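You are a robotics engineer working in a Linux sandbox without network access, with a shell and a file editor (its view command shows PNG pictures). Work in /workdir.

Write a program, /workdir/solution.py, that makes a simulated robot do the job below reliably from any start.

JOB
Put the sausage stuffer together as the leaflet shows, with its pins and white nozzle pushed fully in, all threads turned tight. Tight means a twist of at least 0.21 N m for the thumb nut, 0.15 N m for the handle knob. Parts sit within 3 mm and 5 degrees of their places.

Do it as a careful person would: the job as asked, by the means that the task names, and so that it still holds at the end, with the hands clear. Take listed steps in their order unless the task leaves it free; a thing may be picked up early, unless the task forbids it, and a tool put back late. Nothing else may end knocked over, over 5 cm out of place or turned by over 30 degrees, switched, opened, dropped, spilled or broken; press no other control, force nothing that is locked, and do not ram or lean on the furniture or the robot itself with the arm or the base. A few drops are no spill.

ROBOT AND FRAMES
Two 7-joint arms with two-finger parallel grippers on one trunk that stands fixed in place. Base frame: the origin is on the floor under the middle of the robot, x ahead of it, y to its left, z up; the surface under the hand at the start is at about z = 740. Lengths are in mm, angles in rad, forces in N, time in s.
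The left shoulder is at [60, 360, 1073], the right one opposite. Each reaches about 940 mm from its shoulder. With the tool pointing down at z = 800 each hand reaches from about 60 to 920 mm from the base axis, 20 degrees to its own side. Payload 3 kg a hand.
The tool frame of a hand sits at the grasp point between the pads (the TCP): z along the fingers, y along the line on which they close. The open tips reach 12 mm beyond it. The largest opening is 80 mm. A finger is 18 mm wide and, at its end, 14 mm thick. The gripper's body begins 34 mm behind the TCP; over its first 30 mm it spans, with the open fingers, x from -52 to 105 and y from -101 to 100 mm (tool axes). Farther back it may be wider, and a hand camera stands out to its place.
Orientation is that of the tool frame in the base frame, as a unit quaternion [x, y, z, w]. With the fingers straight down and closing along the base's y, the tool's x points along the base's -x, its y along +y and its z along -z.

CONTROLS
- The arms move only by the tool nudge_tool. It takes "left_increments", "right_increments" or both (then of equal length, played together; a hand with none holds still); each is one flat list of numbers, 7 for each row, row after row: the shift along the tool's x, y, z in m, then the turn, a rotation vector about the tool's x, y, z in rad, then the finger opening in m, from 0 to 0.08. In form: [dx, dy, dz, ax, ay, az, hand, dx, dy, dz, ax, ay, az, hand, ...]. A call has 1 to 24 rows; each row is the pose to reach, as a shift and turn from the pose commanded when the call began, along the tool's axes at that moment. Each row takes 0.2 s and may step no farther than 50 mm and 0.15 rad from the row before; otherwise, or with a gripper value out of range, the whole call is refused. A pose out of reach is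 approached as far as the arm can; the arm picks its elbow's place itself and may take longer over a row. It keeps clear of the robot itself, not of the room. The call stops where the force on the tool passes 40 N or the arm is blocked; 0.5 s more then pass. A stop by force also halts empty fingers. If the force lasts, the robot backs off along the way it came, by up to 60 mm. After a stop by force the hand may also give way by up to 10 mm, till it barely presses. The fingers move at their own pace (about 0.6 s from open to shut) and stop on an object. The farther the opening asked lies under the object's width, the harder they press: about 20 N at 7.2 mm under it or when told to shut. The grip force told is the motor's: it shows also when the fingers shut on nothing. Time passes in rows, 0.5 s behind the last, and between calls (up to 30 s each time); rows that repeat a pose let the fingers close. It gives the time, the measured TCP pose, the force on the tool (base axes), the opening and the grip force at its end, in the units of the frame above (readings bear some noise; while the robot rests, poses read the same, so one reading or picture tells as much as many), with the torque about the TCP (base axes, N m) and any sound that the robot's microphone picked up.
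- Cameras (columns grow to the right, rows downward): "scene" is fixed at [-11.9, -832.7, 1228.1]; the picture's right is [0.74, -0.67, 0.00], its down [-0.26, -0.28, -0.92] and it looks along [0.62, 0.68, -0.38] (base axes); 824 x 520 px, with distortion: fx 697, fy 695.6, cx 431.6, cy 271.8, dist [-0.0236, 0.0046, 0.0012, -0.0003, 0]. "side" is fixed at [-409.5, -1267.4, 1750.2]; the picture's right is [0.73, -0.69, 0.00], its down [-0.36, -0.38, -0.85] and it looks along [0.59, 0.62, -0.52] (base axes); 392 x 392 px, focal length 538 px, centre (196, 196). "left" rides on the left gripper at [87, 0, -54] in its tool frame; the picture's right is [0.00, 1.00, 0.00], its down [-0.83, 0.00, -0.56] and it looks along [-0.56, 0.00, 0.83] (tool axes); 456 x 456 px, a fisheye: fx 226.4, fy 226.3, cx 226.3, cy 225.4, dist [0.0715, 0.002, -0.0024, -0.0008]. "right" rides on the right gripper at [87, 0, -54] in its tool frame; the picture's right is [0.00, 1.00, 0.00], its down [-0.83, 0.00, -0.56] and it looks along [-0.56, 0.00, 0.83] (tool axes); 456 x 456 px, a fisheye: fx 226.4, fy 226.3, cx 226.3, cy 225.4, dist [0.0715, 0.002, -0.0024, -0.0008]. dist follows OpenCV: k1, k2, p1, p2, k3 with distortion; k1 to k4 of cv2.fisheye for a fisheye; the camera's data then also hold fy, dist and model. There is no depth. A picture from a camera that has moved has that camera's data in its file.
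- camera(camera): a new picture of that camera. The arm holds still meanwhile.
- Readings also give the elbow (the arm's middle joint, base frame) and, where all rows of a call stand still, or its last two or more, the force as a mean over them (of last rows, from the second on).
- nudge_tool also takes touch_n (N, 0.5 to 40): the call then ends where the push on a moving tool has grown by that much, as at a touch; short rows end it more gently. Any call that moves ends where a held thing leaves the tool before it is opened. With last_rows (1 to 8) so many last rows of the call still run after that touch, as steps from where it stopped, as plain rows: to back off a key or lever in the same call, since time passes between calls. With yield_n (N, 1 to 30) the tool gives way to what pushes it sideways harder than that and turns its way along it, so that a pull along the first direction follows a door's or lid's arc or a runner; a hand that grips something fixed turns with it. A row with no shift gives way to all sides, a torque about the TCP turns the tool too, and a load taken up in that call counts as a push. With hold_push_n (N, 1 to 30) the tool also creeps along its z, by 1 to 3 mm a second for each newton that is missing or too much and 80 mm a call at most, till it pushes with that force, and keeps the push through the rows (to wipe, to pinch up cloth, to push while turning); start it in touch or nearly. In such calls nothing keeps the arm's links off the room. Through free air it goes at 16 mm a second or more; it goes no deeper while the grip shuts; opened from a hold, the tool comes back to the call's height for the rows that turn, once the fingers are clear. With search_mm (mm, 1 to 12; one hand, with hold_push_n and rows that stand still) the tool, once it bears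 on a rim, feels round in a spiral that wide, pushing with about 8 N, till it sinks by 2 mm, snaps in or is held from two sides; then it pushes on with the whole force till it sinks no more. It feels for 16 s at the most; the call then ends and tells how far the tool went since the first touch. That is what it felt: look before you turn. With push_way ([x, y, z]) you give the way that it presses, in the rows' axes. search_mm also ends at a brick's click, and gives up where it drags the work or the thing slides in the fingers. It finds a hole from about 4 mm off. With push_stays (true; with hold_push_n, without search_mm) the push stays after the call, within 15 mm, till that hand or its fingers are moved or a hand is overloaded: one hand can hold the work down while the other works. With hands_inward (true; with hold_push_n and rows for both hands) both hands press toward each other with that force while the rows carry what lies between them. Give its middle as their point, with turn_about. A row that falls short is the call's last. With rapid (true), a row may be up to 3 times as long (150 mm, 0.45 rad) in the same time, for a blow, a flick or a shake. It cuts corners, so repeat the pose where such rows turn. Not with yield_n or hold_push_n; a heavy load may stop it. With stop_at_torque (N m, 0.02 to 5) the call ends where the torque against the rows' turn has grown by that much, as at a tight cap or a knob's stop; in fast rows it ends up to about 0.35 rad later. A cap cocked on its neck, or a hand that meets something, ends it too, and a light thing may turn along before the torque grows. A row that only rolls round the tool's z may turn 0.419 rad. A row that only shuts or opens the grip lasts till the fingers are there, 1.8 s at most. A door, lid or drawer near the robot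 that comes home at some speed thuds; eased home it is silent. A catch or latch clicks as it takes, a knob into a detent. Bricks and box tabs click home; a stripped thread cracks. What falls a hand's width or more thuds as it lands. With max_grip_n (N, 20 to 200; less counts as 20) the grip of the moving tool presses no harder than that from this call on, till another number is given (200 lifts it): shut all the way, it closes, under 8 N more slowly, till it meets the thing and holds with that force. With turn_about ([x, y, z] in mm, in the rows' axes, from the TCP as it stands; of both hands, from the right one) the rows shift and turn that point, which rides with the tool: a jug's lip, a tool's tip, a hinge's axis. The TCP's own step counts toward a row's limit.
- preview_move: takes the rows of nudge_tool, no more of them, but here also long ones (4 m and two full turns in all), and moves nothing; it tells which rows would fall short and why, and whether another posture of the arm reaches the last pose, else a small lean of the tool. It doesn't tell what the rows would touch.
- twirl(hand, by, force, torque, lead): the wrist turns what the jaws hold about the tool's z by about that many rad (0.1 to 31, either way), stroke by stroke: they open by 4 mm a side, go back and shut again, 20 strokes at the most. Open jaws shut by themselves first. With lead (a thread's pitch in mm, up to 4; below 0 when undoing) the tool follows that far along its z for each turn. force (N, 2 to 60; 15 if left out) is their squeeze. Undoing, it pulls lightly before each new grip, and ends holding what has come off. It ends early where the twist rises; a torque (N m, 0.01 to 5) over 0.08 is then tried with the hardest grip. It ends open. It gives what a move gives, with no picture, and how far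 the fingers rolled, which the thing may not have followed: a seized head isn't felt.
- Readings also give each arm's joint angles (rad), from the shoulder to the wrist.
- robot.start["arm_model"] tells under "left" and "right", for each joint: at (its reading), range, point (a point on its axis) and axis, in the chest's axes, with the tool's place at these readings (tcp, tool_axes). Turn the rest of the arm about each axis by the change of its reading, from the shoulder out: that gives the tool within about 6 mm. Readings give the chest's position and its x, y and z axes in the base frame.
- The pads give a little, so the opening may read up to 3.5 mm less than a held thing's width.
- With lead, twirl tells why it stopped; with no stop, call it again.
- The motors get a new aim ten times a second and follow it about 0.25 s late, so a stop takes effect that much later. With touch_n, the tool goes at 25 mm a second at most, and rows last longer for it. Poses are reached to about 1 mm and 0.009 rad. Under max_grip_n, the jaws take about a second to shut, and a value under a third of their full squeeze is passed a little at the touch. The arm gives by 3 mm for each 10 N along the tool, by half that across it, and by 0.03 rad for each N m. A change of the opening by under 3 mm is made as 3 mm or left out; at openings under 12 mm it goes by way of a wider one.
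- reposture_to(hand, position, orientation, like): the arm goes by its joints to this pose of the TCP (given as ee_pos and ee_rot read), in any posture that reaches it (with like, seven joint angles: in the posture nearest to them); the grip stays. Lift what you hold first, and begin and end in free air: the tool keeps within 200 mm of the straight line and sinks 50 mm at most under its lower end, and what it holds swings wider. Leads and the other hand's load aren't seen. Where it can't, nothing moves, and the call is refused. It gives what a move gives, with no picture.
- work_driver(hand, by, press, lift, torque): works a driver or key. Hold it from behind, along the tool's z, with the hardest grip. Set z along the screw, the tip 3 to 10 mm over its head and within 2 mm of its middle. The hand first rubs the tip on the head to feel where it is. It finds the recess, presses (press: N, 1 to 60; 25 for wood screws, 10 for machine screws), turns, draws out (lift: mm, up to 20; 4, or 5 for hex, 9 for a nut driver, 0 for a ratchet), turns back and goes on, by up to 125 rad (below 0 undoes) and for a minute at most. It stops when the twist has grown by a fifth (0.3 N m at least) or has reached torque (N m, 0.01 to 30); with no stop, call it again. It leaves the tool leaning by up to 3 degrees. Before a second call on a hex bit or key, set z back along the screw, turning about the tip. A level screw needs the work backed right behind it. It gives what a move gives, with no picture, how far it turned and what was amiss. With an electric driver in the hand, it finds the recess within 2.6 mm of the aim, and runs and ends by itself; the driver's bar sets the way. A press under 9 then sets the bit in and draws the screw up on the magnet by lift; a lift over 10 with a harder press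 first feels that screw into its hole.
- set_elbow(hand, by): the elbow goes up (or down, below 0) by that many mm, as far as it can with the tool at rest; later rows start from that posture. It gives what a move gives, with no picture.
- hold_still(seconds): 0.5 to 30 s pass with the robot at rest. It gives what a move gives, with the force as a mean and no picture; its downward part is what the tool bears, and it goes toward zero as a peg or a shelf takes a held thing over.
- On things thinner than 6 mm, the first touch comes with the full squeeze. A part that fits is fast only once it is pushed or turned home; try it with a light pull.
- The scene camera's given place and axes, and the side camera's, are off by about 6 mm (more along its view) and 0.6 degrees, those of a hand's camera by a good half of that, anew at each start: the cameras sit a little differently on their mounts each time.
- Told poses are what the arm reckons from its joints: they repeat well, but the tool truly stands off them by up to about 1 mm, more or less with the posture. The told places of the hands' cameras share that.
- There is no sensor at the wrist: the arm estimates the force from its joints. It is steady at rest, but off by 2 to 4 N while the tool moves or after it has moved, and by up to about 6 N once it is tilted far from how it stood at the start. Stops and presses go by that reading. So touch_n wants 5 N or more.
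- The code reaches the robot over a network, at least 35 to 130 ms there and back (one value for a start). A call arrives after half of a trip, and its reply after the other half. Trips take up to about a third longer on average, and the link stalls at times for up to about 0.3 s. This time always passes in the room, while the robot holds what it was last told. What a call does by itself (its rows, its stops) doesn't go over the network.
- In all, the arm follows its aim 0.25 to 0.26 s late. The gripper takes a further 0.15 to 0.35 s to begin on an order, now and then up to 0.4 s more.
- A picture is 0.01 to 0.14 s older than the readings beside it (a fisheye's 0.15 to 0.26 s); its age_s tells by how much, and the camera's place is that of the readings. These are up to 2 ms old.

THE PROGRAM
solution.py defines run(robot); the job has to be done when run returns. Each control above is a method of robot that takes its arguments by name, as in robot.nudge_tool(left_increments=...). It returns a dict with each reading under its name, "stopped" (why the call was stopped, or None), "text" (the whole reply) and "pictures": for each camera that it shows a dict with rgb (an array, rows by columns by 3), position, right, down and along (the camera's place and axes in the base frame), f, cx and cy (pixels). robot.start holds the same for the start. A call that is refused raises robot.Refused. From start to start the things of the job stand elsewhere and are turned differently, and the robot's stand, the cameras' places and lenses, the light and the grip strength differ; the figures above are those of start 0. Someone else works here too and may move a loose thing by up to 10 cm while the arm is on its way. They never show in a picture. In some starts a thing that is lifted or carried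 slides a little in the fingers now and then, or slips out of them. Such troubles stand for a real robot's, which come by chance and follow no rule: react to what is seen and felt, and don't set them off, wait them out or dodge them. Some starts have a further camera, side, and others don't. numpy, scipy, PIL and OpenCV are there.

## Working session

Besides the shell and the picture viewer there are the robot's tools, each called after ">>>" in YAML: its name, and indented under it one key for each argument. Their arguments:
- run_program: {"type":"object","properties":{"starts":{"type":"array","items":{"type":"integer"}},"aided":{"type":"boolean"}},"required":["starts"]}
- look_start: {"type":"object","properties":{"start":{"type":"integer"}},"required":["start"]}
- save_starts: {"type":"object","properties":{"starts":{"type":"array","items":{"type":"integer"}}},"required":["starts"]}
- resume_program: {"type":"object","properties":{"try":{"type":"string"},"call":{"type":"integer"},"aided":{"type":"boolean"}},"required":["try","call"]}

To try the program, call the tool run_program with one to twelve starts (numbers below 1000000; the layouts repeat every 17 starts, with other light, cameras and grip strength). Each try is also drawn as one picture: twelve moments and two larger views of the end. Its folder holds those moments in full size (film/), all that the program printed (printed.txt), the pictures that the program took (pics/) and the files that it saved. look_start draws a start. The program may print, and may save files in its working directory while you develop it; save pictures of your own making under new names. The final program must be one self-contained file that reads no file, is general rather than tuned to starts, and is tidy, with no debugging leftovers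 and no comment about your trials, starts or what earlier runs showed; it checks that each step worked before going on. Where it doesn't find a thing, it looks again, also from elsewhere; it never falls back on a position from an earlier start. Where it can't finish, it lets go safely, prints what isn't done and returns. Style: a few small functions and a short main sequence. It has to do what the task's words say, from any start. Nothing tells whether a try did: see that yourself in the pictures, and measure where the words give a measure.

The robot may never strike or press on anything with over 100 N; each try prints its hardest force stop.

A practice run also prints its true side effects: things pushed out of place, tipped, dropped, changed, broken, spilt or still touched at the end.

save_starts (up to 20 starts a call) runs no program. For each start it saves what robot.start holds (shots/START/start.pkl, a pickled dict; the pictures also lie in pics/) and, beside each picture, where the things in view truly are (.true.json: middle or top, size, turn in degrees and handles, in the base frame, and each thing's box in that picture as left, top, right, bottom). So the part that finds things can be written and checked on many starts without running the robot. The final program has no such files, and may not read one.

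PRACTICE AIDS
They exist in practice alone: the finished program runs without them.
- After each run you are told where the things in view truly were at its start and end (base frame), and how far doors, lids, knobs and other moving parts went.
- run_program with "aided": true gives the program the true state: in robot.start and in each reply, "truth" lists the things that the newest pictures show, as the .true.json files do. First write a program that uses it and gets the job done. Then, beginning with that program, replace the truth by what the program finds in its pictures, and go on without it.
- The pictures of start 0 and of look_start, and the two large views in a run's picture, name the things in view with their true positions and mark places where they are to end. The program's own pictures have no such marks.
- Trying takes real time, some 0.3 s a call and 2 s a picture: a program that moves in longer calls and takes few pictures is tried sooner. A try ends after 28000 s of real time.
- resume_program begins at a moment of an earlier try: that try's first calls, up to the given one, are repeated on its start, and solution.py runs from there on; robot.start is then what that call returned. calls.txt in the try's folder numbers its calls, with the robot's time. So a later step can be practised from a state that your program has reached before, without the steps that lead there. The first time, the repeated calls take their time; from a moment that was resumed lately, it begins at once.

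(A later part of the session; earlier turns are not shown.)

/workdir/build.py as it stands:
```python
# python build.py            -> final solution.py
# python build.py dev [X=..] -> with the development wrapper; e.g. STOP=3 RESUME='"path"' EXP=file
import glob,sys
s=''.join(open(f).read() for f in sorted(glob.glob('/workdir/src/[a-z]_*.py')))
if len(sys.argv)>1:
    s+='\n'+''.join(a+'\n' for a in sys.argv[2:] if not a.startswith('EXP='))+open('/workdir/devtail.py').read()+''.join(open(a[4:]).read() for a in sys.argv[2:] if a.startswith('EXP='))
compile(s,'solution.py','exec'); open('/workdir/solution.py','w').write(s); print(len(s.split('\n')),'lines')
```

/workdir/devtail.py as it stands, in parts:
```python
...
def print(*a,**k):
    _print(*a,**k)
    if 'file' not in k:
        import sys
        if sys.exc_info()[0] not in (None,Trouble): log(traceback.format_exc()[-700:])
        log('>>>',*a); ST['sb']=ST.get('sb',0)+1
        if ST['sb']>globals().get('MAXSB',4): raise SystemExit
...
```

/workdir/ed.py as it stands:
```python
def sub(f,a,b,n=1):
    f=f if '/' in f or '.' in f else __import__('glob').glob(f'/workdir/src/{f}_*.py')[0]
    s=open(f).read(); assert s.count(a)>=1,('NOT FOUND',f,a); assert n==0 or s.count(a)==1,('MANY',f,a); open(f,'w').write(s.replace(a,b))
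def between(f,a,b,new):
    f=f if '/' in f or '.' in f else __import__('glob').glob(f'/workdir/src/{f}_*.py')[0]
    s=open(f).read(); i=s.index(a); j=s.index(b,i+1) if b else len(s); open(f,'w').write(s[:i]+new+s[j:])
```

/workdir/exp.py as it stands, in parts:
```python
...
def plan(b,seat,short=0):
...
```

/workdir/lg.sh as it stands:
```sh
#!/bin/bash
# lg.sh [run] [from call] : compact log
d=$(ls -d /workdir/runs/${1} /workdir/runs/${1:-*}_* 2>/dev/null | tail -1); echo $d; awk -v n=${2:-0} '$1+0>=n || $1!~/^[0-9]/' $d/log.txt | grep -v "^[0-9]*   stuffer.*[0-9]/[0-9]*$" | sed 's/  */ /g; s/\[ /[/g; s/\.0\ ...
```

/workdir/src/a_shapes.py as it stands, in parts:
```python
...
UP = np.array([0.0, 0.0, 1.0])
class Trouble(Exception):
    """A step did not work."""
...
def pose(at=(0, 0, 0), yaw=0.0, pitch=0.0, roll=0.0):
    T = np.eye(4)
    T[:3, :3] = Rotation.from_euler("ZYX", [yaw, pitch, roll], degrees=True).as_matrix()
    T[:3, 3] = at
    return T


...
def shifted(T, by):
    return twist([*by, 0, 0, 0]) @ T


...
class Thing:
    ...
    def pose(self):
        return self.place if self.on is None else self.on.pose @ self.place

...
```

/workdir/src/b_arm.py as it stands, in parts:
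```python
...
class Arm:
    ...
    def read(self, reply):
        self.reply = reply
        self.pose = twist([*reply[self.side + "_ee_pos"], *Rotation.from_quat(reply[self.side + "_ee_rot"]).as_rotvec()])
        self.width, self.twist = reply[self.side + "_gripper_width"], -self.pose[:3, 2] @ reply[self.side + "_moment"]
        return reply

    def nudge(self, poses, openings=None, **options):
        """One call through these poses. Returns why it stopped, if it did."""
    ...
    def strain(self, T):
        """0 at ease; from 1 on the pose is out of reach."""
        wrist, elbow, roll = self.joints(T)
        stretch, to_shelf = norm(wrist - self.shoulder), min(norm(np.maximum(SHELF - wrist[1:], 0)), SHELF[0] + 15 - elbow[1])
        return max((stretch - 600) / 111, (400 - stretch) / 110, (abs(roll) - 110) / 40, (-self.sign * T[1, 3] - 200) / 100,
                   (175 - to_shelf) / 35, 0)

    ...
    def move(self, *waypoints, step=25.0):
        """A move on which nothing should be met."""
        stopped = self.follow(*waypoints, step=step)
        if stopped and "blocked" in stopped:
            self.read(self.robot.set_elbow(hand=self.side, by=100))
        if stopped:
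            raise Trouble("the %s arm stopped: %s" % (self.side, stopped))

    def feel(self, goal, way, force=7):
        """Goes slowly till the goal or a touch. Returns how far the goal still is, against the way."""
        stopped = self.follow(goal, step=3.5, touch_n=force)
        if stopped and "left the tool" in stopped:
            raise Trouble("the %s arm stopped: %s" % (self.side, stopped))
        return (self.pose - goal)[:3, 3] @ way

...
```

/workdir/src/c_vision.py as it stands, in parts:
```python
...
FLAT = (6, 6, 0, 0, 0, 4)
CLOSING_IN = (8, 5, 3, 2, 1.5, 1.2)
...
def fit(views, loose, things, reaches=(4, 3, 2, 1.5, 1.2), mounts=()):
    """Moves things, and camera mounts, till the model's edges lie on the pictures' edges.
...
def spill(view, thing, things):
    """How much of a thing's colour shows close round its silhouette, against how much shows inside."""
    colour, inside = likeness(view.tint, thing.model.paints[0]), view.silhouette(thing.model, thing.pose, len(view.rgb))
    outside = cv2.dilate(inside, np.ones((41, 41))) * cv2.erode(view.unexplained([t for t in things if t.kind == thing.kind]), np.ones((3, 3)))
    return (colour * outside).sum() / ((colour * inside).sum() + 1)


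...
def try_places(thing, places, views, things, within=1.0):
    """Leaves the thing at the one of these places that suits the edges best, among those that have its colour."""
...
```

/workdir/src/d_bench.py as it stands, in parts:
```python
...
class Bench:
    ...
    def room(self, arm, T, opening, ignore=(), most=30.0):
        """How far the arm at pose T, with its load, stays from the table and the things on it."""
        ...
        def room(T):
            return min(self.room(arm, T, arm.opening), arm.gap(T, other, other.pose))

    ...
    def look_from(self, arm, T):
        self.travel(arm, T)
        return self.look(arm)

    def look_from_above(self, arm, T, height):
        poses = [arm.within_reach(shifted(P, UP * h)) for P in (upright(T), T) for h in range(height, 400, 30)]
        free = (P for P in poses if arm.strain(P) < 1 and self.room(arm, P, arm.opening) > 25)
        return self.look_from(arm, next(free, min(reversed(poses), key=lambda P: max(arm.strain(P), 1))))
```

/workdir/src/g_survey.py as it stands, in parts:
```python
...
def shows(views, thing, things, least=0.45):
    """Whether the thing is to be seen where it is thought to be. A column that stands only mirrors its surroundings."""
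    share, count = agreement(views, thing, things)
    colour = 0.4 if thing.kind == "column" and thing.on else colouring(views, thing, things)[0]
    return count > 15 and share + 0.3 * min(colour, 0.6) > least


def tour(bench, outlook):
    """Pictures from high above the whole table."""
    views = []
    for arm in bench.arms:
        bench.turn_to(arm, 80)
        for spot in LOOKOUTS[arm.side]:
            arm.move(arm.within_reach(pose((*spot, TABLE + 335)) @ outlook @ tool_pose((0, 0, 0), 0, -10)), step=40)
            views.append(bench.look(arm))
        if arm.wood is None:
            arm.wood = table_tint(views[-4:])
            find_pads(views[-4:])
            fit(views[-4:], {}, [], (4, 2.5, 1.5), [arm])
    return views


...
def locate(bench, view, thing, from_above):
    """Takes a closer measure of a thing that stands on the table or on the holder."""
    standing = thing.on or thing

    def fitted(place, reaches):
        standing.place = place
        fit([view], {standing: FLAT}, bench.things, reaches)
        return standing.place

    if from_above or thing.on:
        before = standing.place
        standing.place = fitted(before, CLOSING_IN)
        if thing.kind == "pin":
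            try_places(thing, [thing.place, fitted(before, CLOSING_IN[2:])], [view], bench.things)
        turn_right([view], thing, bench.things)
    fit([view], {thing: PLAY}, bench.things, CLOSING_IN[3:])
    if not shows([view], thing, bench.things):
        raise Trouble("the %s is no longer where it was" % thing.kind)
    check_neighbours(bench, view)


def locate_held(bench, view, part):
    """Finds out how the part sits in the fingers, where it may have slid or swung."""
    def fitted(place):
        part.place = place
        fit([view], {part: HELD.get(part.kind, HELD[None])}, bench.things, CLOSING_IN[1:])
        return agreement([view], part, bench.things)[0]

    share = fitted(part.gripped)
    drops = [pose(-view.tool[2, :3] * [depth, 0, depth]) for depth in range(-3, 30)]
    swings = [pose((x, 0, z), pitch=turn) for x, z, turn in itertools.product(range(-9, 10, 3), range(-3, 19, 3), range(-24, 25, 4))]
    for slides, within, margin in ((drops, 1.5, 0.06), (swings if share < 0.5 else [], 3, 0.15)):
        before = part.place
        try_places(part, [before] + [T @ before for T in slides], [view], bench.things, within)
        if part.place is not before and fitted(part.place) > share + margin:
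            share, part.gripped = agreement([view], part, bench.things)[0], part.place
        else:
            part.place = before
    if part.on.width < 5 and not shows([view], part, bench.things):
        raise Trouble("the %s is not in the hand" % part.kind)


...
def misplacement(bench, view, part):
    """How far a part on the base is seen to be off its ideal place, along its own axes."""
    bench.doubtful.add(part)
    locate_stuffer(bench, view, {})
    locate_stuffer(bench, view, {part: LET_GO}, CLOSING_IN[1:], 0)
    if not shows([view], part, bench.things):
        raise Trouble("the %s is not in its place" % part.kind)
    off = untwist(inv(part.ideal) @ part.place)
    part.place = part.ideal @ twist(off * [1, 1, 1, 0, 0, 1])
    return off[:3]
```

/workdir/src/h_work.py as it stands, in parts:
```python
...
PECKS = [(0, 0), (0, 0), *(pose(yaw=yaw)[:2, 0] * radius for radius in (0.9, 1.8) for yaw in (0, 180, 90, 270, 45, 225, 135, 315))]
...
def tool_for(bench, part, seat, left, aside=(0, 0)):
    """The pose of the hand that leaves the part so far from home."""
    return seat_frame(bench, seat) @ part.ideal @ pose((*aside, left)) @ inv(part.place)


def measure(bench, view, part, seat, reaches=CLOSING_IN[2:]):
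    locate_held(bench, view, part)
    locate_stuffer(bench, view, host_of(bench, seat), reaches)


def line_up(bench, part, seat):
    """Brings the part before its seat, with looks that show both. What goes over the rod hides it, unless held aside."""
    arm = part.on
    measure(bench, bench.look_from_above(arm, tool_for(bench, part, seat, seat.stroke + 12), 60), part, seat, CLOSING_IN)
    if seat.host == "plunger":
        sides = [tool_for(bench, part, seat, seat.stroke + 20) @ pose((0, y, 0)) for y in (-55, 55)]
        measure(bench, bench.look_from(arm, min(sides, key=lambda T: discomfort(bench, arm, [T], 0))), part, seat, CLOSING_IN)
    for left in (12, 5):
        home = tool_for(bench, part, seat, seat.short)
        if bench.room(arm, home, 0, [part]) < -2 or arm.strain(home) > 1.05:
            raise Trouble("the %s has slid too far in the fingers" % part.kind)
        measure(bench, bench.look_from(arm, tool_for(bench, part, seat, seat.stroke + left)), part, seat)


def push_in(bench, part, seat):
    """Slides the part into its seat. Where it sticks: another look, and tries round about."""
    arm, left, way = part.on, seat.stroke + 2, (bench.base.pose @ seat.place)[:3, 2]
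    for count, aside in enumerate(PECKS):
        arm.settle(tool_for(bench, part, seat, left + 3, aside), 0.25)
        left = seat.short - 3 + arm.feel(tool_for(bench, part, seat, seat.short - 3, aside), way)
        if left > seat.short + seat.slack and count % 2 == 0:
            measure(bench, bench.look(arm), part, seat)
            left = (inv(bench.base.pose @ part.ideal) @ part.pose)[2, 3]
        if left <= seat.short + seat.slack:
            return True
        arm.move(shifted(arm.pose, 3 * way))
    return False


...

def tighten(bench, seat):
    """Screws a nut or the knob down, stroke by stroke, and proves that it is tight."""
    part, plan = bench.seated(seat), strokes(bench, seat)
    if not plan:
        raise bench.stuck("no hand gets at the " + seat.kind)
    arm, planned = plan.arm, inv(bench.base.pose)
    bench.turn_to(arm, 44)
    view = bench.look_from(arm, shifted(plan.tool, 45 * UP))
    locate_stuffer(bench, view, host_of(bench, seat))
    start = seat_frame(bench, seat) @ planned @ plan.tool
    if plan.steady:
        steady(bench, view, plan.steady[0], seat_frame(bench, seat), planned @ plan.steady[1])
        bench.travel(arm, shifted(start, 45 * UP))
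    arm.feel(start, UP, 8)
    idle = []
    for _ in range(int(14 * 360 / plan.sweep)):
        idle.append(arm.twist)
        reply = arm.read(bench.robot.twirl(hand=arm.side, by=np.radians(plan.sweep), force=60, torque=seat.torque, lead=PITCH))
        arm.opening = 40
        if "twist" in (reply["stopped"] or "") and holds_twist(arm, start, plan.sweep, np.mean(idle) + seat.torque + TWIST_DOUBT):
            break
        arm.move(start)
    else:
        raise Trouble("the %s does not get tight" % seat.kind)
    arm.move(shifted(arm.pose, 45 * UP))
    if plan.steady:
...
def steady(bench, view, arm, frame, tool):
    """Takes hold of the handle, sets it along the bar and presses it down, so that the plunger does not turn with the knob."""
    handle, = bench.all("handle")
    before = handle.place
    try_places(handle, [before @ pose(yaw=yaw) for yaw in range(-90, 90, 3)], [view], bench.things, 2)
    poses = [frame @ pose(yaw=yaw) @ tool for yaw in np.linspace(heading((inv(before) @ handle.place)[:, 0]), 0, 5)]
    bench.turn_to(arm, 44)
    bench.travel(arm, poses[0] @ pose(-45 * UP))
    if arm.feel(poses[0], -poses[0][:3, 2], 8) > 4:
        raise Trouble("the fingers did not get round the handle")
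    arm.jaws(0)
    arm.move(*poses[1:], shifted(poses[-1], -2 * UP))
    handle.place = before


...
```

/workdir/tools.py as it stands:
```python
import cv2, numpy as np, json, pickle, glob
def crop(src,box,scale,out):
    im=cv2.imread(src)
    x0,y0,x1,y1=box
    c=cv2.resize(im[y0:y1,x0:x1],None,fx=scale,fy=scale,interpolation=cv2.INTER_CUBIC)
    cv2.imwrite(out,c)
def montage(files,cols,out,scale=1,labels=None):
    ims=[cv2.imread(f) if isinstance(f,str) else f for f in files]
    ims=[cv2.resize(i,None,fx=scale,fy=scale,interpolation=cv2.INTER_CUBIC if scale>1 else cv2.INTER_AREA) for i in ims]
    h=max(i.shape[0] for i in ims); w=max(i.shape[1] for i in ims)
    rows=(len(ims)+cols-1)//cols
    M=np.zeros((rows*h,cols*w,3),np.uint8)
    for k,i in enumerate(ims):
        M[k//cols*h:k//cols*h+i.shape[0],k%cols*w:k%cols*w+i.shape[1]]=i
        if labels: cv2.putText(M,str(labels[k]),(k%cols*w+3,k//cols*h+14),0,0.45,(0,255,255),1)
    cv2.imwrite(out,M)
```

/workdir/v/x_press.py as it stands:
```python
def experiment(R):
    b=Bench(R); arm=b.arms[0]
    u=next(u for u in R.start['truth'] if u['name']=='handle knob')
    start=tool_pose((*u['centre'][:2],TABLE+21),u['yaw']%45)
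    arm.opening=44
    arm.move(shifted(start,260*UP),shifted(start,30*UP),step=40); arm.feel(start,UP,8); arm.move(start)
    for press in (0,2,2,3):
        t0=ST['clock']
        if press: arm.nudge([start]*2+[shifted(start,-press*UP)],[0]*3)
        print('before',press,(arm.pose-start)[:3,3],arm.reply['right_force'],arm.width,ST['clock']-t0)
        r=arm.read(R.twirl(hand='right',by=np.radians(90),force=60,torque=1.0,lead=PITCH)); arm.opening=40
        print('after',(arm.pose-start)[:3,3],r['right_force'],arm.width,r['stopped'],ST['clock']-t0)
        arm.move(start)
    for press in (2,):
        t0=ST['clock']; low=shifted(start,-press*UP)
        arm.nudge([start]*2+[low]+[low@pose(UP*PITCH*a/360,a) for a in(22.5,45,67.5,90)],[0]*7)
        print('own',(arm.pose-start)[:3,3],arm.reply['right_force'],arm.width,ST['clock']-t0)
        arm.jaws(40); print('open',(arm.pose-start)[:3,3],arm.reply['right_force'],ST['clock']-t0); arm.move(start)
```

```bash
cd /workdir; export OMP_NUM_THREADS=1; cat > /tmp/e3.py <<'EOF'
from ed import *
sub('g','''    standing = thing.on or thing

    def fitted(place, reaches):
        standing.place = place
        fit([view], {standing: FLAT}, bench.things, reaches)
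        return standing.place

    if from_above or thing.on:
        before = standing.place
        standing.place = fitted(before, CLOSING_IN)
        if thing.kind == "pin":
            try_places(thing, [thing.place, fitted(before, CLOSING_IN[2:])], [view], bench.things)
        turn_right''','''    before = thing.place
    if from_above or thing.on:
        fit([view], {thing.on or thing: FLAT}, bench.things, CLOSING_IN)
        if thing.kind == "pin":
            wide, thing.place = thing.place, before
            fit([view], {thing: FLAT}, bench.things, CLOSING_IN[2:])
            try_places(thing, [wide, thing.place], [view], bench.things)
        turn_right''')
sub('g','''    """Finds out how the part sits in the fingers, where it may have slid or swung."""''','''    """Finds out how the part sits in the fingers, where it may have slid or swung. A pin is seen end on, which hides a swing."""''')
sub('g','(swings if share < 0.5 else [], 3, 0.15)','(swings if share < 0.5 and part.kind != "pin" else [], 3, 0.15)')
sub('g','''    if not shows([view], part, bench.things):
        raise Trouble("the %s is not in its place" % part.kind)
    off =''','''    if not shows([view], part, bench.things) or is_askew(view, part, bench.things):
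        raise Trouble("the %s is not in its place" % part.kind)
    off =''')
sub('g','''def tour(bench, outlook):''','''def is_askew(view, part, things):
    return part.kind == "pin" and spill(view, part, things) > 0.25


def tour(bench, outlook):''')
sub('h','''        if bench.room(arm, home, 0, [part]) < -2 or arm.strain(home) > 1.05:
            raise Trouble("the %s has slid too far in the fingers" % part.kind)
        measure(bench, bench.look_from(arm, tool_for(bench, part, seat, seat.stroke + left)), part, seat)
''','''        if bench.room(arm, home, 0, [part]) < -2 or arm.strain(home) > 1.05 or is_askew(view, part, bench.things):
            raise Trouble("the %s has slid too far in the fingers" % part.kind)
        view = bench.look_from(arm, tool_for(bench, part, seat, seat.stroke + left))
        measure(bench, view, part, seat)
''')
sub('h','''    arm = part.on
    measure(bench, bench.look_from_above(arm, tool_for(bench, part, seat, seat.stroke + 12), 60), part, seat, CLOSING_IN)
''','''    arm = part.on
    view = bench.look_from_above(arm, tool_for(bench, part, seat, seat.stroke + 12), 60)
    measure(bench, view, part, seat, CLOSING_IN)
''')
sub('h','''    """Slides the part into its seat. Where it sticks: another look, and tries round about."""''','''    """Slides the part into its seat. Where it sticks: another look, and tries round about; only few with a pin, which they turn in the fingers."""''')
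sub('h','enumerate(PECKS):','enumerate(PECKS[:2] + PECKS[12:14] if part.kind == "pin" else PECKS):')
sub('h','''def tighten(bench, seat):''','''def bear_and_turn(arm, start, sweep):
    """Half a turn in strokes that bear down, so that the plunger's foot holds against the drag of the thread."""
    turned = [start @ pose(yaw=yaw) for yaw in np.arange(0, sweep + 1, 22.5)]
    gripping = [start, *(shifted(T, -4 * UP) for T in turned), turned[-1]]
    for _ in range(180 // sweep):
        arm.check(arm.nudge([start, *gripping, *reversed(turned)], [40] + [0] * len(gripping) + [40] * len(turned)))


def tighten(bench, seat):''')
sub('h','''    for _ in range(int(14 * 360 / plan.sweep)):
        idle.append(arm.twist)
''','''    for _ in range(14 * 360 // (plan.sweep + 180 * bool(plan.steady))):
        idle.append(arm.twist)
''')
sub('h','''            break
        arm.move(start)
''','''            break
        arm.move(start)
        if plan.steady:
            bear_and_turn(arm, start, plan.sweep)
''')
sub('h','''Takes hold of the handle, sets it along the bar and presses it down, so that the plunger does not turn with the knob.''','''Takes hold of the handle and sets it along the bar, so that the knob can be tightened against it.''')
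sub('h','arm.move(*poses[1:], shifted(poses[-1], -2 * UP))','arm.move(*poses[1:])')
sub('b','''        if stopped:
            raise Trouble("the %s arm stopped: %s" % (self.side, stopped))

    def feel''','''        self.check(stopped)

    def check(self, stopped):
        if stopped:
            raise Trouble("the %s arm stopped: %s" % (self.side, stopped))

    def feel''')
sub('b','''        if stopped and "left the tool" in stopped:
            raise Trouble("the %s arm stopped: %s" % (self.side, stopped))
''','''        self.check(stopped and "left the tool" in stopped and stopped)
''')
EOF
PYTHONPATH=. python /tmp/e3.py; python -c "
exec(open('dev.py').read()); print(PECKS[:2]+PECKS[12:14])"; grep -n "force on\|40 N" runs/070_start70/log.txt | cut -c1-220; ./lg.sh 070_start70 0 170 60
```

```text
[(0, 0), (0, 0), array([0. , 1.8]), array([-0. , -1.8])]
6:37    !! nudge_tool right joints allow a turn about the tool's z of: [3.316, -3.491] | stops so far: 1, the hardest at 40 N | stopped in row 10 (right hand): the force on the tool passed its limit at 40 N (the readings
11:75    !! nudge_tool right joints allow a turn about the tool's z of: [3.491, -3.491] | stops so far: 2, the hardest at 40 N | stopped in row 20 (right hand): the force on the tool passed its limit at 40 N (the reading
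18:114    !! nudge_tool right joints allow a turn about the tool's z of: [3.491, -3.491] | stops so far: 3, the hardest at 40 N | stopped in row 8 (right hand): the force on the tool passed its limit at 40 N (the reading
23:152    !! nudge_tool right joints allow a turn about the tool's z of: [3.491, -3.491] | stops so far: 4, the hardest at 40 N | stopped in row 10 (right hand): the force on the tool passed its limit at 40 N (the readin
/workdir/runs/070_start70
28 SURVEY done t 36/117 [2.7 1.7 -2.1 -0.1 0.1 0.3] [-0.4 -0.7 -0 0.1 -0.2 -0.3]
28 STEP 0 yellow nozzle
28 PLAN drag base right [-30 90] cost 0
32 locate base [0 -1.6 0 0] 0.79/1441 col 0.81 e [-2 0 0] t0
35 feel left 0.5 free F [0.6 -1.1 2.5]
37 !! nudge_tool  stops so far: 1, the hardest at 40 N | stopped in row 10 (right hand): the force on the tool passed its limit at 40 N (the readings are from after the s
65 SURVEY done t 109/176 [2.6 1.5 -2.2 -0.1 0.1 0.3] [-0.2 -0.8 -0.1 0 -0.2 -0.3]
65 PLAN drag base right [-60 60] cost 0
70 locate base [-0.1 -2.2 0 0] 0.78/1454 col 0.80 e [-1 -0 0] t0
73 feel left 0.1 free F [0.3 -0.1 1.8]
75 !! nudge_tool  stops so far: 2, the hardest at 40 N | stopped in row 20 (right hand): the force on the tool passed its limit at 40 N (the readings are from after the s
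103 search base True [587.2 -124.8 740] up 1.00 0.71/4798 col 0.73 e [0 0 0] t0
103 SURVEY done t 170/229 [2.7 1.6 -2.1 -0 0.1 0.3] [-0.3 -0.9 -0.1 0.1 -0.2 -0.3]
103 PLAN drag base right [0 30] cost 0
104 unwind left
109 locate base [0.1 -2 0 0] 0.81/1428 col 0.78 e [-2 -1 0] t0
112 feel left 0.8 free F [0.4 0.6 1.4]
114 !! nudge_tool  stops so far: 3, the hardest at 40 N | stopped in row 8 (right hand): the force on the tool passed its limit at 40 N (the readings are from after the s
142 SURVEY done t 233/280 [3.1 1.6 -2.1 -0 0.1 0.3] [-0.1 -0.7 0.2 0.1 -0.2 -0.3]
142 PLAN drag base right [0 30] cost 0
147 locate base [0.1 -1.6 0 0.1] 0.80/1427 col 0.80 e [-2 -0 0] t0
150 feel left -0.1 free F [0.4 -1 1.2]
152 !! nudge_tool  stops so far: 4, the hardest at 40 N | stopped in row 10 (right hand): the force on the tool passed its limit at 40 N (the readings are from after the 
180 SURVEY done t 292/328 [2.7 1.6 -2.4 -0 0.1 0.3] [-0.3 -0.8 -0 0.1 -0.2 -0.3]
180 PLAN yellow nozzle SEAT left from [652 83] grip 0 cost 2 t 292/331
183 locate yellow nozzle [-0.2 0.8 0 -0] 0.56/231 col 0.76 e [-1 0 -0] t0
186 locate yellow nozzle [0.4 0.1 0 -0.1] 0.64/316 col 0.69 e [-1 1 -0] t0
188 feel left -0.8 free F [0.6 -0.7 -1.1]
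190 take True width 15.4
193 held [1.8 1.3 -3.6 1.1 -0.1 -0] 0.77/387 col 0.65 e [-0 -1 -4] t1
196 held [1.7 0.9 -3.2 1.2 -0.2 -0] 0.77/388 col 0.53 e [-1 -1 -3] t0
199 held [1.5 1.1 -3.3 1.1 -0.2 -0] 0.77/387 col 0.50 e [-0 -1 -3] t1
203 feel left 5.9 touch F [0.4 1.2 -0.2]
207 stuffer [0.1 0 0.1 0] 0.70/1580 yellow nozzle [0.9 0.3 2.1 -0.1 -0.7 -0] 0.68/318 col 0.54
207 TRUE yellow nozzle [66.6 50 74] y121 t0 z16.0;
207 STEP 1 column
207 PLAN column SEAT right from [684 125] grip 1 cost 3 t 333/367
213 locate column [1 -0.4 0 -0.1] 0.57/223 col 0.09 e [-2 0 0] t0
216 locate column [-0.3 0.8 0 0] 0.72/276 col 0.04 e [-1 -0 0] t0
218 feel left 0.1 free F [-0.7 1 0.3]
220 take True width 14.0
223 held [-0.2 -1.7 -0.3 0 -0.4 -0] 0.93/420 col 0.60 e [-1 -2 -1] t15
226 held [-0.3 -1.7 -0.6 0.1 -0.5 0] 0.89/420 col 0.30 e [-1 -2 -1] t0
229 held [-0.5 -1.9 -0.4 -0 -0.4 0] 0.89/416 col 0.26 e [-1 -2 -0] t0
233 feel left 3 touch F [-1 -0.2 -0.2]
237 stuffer [-0.1 0 0.1 -0.1] 0.72/1242 column [0.5 0.1 -0.7 -0 0.1 -0] 0.78/254 col 0.11
237 TRUE column [-87.9 -0.2 104] y-180 t0 z16.0;
237 STEP 2 column
237 PLAN column SEAT left from [717 171] grip 3 cost 0 t 379/410
239 unwind right
243 locate column [1 -0.6 0 0.1] 0.77/176 col 0.08 e [-1 1 0] t0
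246 locate column [-0.7 0.4 0 0.2] 0.68/275 col 0.07 e [-1 1 0] t0
248 feel left -0.4 free F [1 0.1 -0.8]
250 take True width 20.0
254 held [0.6 1.1 -0.4 0.3 -0.2 -0] 0.77/277 col 0.02 e [0 1 0] t0
257 held [0.5 1.2 -0.4 0.2 -0.4 0] 0.78/277 col 0.01 e [-0 1 -1] t0
260 held [-0.4 1 0.3 0.1 0.9 -0] 0.80/277 col 0.01 e [-1 1 -0] t0
264 feel left 1.9 free F [0.8 1.1 1.8]
268 stuffer [0 -0 -0 -0] 0.69/1544 column [0.4 -0.2 -1.5 -0.8 -0.1 0] 0.73/250 col 0.03
268 TRUE column [88.5 0.2 104] y0 t0 z16.0; column [-87.9 -0.2 104] y-180 t0 z16.0;
```

```bash
cd /workdir; n=$(grep "STEP 9 " runs/070_start68/log.txt | head -1 | cut -d' ' -f1); ./lg.sh 070_start68 $n 170 400 | grep -v "^[0-9]* stuffer" | awk '/feel/{printf "%s:%s ",$1,$4; next}{print}' | cut -c1-200 | head -75; n=$(grep "STEP 13 " runs/070_start66/log.txt | head -1 | cut -d' ' -f1);  ./lg.sh 070_start66 803 170 20
```

```text
/workdir/runs/070_start68
471 TRUE cover [-1 0 138] y63 t0 z124.0;
471 STEP 9 bar
471 PLAN bar SEAT right from [582 257] grip 0 cost 10 t 754/820
475 locate bar [-1.7 -2.2 0 -0.1] 0.79/309 col 0.36 e [-1 -2 0] t0
478 locate bar [0.3 0.2 0 -0.1] 0.80/492 col 0.70 e [-1 -1 0] t0
480:-0.9 482 take True width 31.6
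486 held [-1.7 -1.2 -0.1 0.2 0.2 0.6] 0.90/434 col 0.59 e [-2 -1 -0] t1
489 held [-1.7 -1.2 -0 0.2 0.2 0.5] 0.84/435 col 0.60 e [-2 -1 0] t0
492 held [-1.6 -1.1 -0 0.3 0.2 0.6] 0.88/436 col 0.60 e [-1 -1 0] t0
495 held [-1.8 -1.1 0 0.3 0.2 0.6] 0.88/435 col 0.60 e [-1 -1 -0] t0
499:-0 503:11.6 505 held SLID [-5.5 -1 -0.2 0.2 8.7 0.6] [-0 -0 0 0 0 -0] 0.61/343 col 0.56 e [-1 -4 -2] t8
510:13.6 515:14.3 517 held SLID [2 -0.4 0.5 -0.2 7.5 -0.4] [0 0 0 -0 -0 -0] 0.91/292 col 0.62 e [-1 -1 -0] t7
522:17 527:15.1 529 held SLID [-2.7 0 -3.4 0.1 -0.1 -0] [0 -0 0 -0 -0 0] 0.21/304 col 0.28 e [-2 -3 -1] t6
534:17.4 539:17.9 541 held SLID [-8.5 0 7.8 0.1 6.5 0.1] [0 -0 -0 -0 -0 -0] 0.89/277 col 0.46 e [-1 -13 1] t7
546:23.3 551:25.9 553 held [0.2 -0.2 1.2 -0.1 0.7 -0.1] 0.88/290 col 0.44 e [-1 -14 -0] t2
558:26.7 563:28.7 565 held [0.4 0.2 1 -0.2 0.7 -0.1] 0.83/338 col 0.32 e [-1 -13 -1] t0
570:28.6 575:28.9 577 held [0.1 -0 1.4 -0.2 0.2 -0.1] 0.80/322 col 0.41 e [-2 -14 -1] t0
582:28.4 587:28.4 589 held [1.4 -0 0.8 -0.1 -0.1 -0.1] 0.79/332 col 0.42 e [-1 -12 -0] t0
594:28.8 599:28.9 601 held [1.2 0.1 0.8 -0.4 0 -0.4] 0.59/321 col 0.42 e [-2 -13 0] t0
606:29 608 >>> Setback: the bar does not go in
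613 held [0.2 0.1 1.1 0.1 -0.1 0.1] 0.56/443 col 0.25 e [6 -12 -0] t0
615:3.3 631 examine bar True at [497.9 211.9 746] tip 0 fill 0.33 0.75/767 col 0.58 e [-1 1 0] t0
633 unwind left
671 examine bar True at [497.8 211.9 746] tip 0 0.74/768 col 0.57 e [-1 1 0] t0
671 SURVEY done t 1042/1322 [-0.2 -3.9 5.3 -0.1 -0.4 -0.2] [3.3 1.5 -1.2 0 0.1 0.3]
671 STEP 9 bar
671 PLAN bar SEAT right from [498 212] grip 0 cost 17 t 1042/1323
672 ELBOW [223.0, 419.0, 1350.1] [680.9, 332.2, 1248.7]
672 unwind left
677 locate bar [0.2 -2.1 0 -0.2] 0.79/309 col 0.83 e [-3 -0 0] t0
680 locate bar [0.5 0.3 0 0] 0.77/491 col 0.59 e [-2 -0 0] t0
682:-0.2 684 take True width 31.6
688 held [-0.3 -1.5 -0.7 0.2 -0.3 0.6] 0.89/431 col 0.56 e [-1 -1 -1] t0
691 held [-0.4 -1.3 -0 0.2 -0.3 0.7] 0.84/432 col 0.57 e [-1 -1 -0] t0
694 held [-0.4 -1.3 -0.6 0.2 -0.4 0.6] 0.88/432 col 0.58 e [-1 -0 0] t0
697 held [-0.5 -1.4 -0.3 0.1 -0.3 0.6] 0.88/431 col 0.57 e [-1 -0 -0] t0
701:-0.1 705:12.4 707 held SLID [-5.8 -1 -0.3 0.2 8.3 0.6] [0 0 -0 0 -0 0] 0.59/344 col 0.58 e [-1 -5 -1] t8
712:21.7 717:22.1 719 held [0.6 -0.2 1.5 -0.1 3.3 -0] 0.56/355 col 0.52 e [-1 -4 1] t4
724:26.1 729:28.3 731 held SLID [-0.9 -0.7 0.5 -0 5.3 -0.1] [0 0 0 -0 0 -0] 0.56/350 col 0.48 e [-1 -5 -0] t2
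736:30 741:30.1 743 held [-0.2 0.4 0.9 -0.3 0.2 -0.3] 0.88/368 col 0.51 e [-1 -6 -0] t0
748:29.3 753:29.1 755 held [-0.8 0.2 0.6 -0.2 -0 -0.3] 0.88/369 col 0.52 e [-1 -6 -0] t0
760:29.5 765:29.6 767 held [-0.2 0.5 0.8 -0.3 -0.3 -0.3] 0.87/368 col 0.51 e [-1 -5 -0] t0
772:29.3 777:29.3 779 held [0.3 0.2 0.4 -0.3 -0.7 -0.3] 0.89/369 col 0.47 e [-1 -5 -0] t0
784:29.6 789:29.8 791 held [0.1 0.2 0.5 -0.2 -0.6 -0.3] 0.89/364 col 0.53 e [-1 -5 -0] t0
796:29.5 801:29.2 803 held [-0.2 0.6 0.3 -0.4 -0.5 -0.3] 0.88/371 col 0.50 e [-1 -5 -0] t0
808:30 810 >>> Setback: the bar does not go in
815 held [3.7 0 -0.5 -0.1 -0.7 -0.3] 0.87/426 col 0.36 e [-1 -2 -1] t0
817:3.6 831 examine bar True at [492.2 -375.6 746] tip 0 0.60/739 col 0.81 e [-1 -0 0] t0
834 unwind right
872 examine bar True at [492.2 -375.2 746] tip 0 0.64/738 col 0.81 e [-1 -1 0] t0
872 SURVEY done t 1307/1761 [-0.2 -3.6 5.6 -0.1 -0.4 -0.2] [2.8 1.7 -1.3 0.1 0.2 0.3]
872 STEP 9 bar
872 PLAN bar SEAT right from [492 -375] grip 0 cost 25 t 1307/1762
874 unwind right
878 locate bar [-0.3 -1.4 0 -0.2] 0.81/309 col 0.84 e [0 -0 0] t0
881 locate bar [0.8 -0 0 0] 0.72/496 col 0.79 e [-0 0 0] t0
883:0.4 885 take True width 31.6
889 held [-0.8 -1.4 -0.3 0.1 -0.1 -0.2] 0.90/434 col 0.61 e [-1 -1 -1] t0
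892 held [-0.7 -1.6 -0.3 0.1 -0.1 -0.1] 0.84/432 col 0.60 e [-1 -1 -1] t0
895 held [-1 -1.3 -0.6 0.1 -0.1 -0.2] 0.89/435 col 0.61 e [-2 -1 -1] t0
898 held [-1.1 -1.5 -0.4 0.2 -0.2 -0.2] 0.89/433 col 0.61 e [-1 -0 -0] t0
902:0.2 906:3.8 910 TRUE bar [0 1 172] y-180 t0 z166.0;
910 STEP 10 nut
910 PLAN nut SEAT right from [497 -22] grip 0 cost 2 t 1369/1827
913 locate nut [0 -1.3 0 0] 0.52/87 col 0.77 e [-2 1 0] t0
916 locate nut [0.3 0.5 0 0] 0.49/175 col 0.57 e [-1 1 0] t0
918:0.2 920 take True width 30.8
923 held [-0.5 -0.9 -0.5 0 -0 -0] 0.43/180 col 0.59 e [-1 -0 -1] t1
926 held [0 -1.1 -0.5 0 -0 -0] 0.45/177 col 0.55 e [-1 -1 -1] t0
929 held [-0.5 -0.7 -0.6 0 -0 -0] 0.41/180 col 0.53 e [-1 -1 -0] t0
933:10.6 935 held [-0.1 -0.6 -0.7 0 -0 -0] 0.34/183 col 0.55 e [-1 0 -1] t0
940:3.7 945 TRUE nut [-87 1 196] y-62 t0 z185.0;
949:-0.4 980 twirl the twist at the wrist rose to the torque asked for
988 twist True need 0.38 [(-0.03, 39.8), (0.04, 30.4), (0.07, 29.2), (0.3, 29.2), (0.54, 29.2), (0.58, 29.2)]
/workdir/runs/070_start66
805 stuffer [0 0.2 0.2 -0.1] 0.53/2089 knob [-1.1 -0.7 5.9 0 -0.3 0] 0.53/177 col 0.71
805 TRUE knob [1.6 1.6 245] y-172 t0 z233.0;
805 >>> Setback: no hand gets at the knob
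832 SURVEY done t 1719/2391 [4.1 -0 -0.3 0.4 0.5 0.1] [2.4 5 1 0 -0.2 -0]
832 STEP 13 knob
835 stuffer [-1.3 0.4 0.5 -0.3] 0.49/2068 plunger [-1.1 -1.2 0.1 0 0 -0] 0.93/5 col 0.00
839 feel left 0.4 free F [1 -5.6 -1]
841 steady
843 feel left -1.1 free F [-1.3 -0.9 -1.6]
892 twirl the twist at the wrist rose to the torque asked for
900 twist True need 0.41 [(0.08, 39.6), (0.22, 25.4), (0.31, 25.4), (0.25, 25.4), (0.49, 25.4), (0.48, 25.4)]
905 stuffer [-0.1 0 -0.1 -0] 0.54/1363 knob [1.1 -0.5 2.2 0.1 0.1 -0] 0.49/171 col 0.71
905 TRUE knob [-0.1 0.1 238] y118 t0 z226.0;
917 feel left 6.1 touch F [-3.2 -0.2 -1.5]
918 pressed
918 TRUE pin [-87 -11.8 40] y0 t9 z29.0; pin [87.9 -11.5 40] y-1 t9 z29.0;
926 feel left 6.8 touch F [-2.7 -1.8 1.1]
927 pressed
927 TRUE pin [-87 -11.8 40] y0 t9 z29.0; pin [87.9 -11.5 40] y-1 t9 z29.0;
932 stuffer [-0 0.1 -0 -0.1] 0.63/1010 white nozzle [-0.6 -1.4 0.8 -0.5 -0.6 -0] 0.75/425 col 0.52
```

```bash
cd /workdir && wc -l src/*.py && python build.py dev MAXSB=8 && python -c "import ast;ast.parse(open('solution.py').read());print('ok')" && python -m pyflakes solution.py 2>&1 | head; ls runs | tail -15
```

```text
   306 src/a_shapes.py
   142 src/b_arm.py
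   421 src/c_vision.py
   113 src/d_bench.py
   102 src/e_grips.py
   348 src/f_plan.py
   218 src/g_survey.py
   304 src/h_work.py
    68 src/i_main.py
  2022 total
2153 lines
ok
python3.13: No module named pyflakes
069_start4
069_start7
070_start63
070_start64
070_start65
070_start66
070_start67
070_start68
070_start69
070_start70
070_start71
070_start72
070_start73
070_start74
071_start2
```

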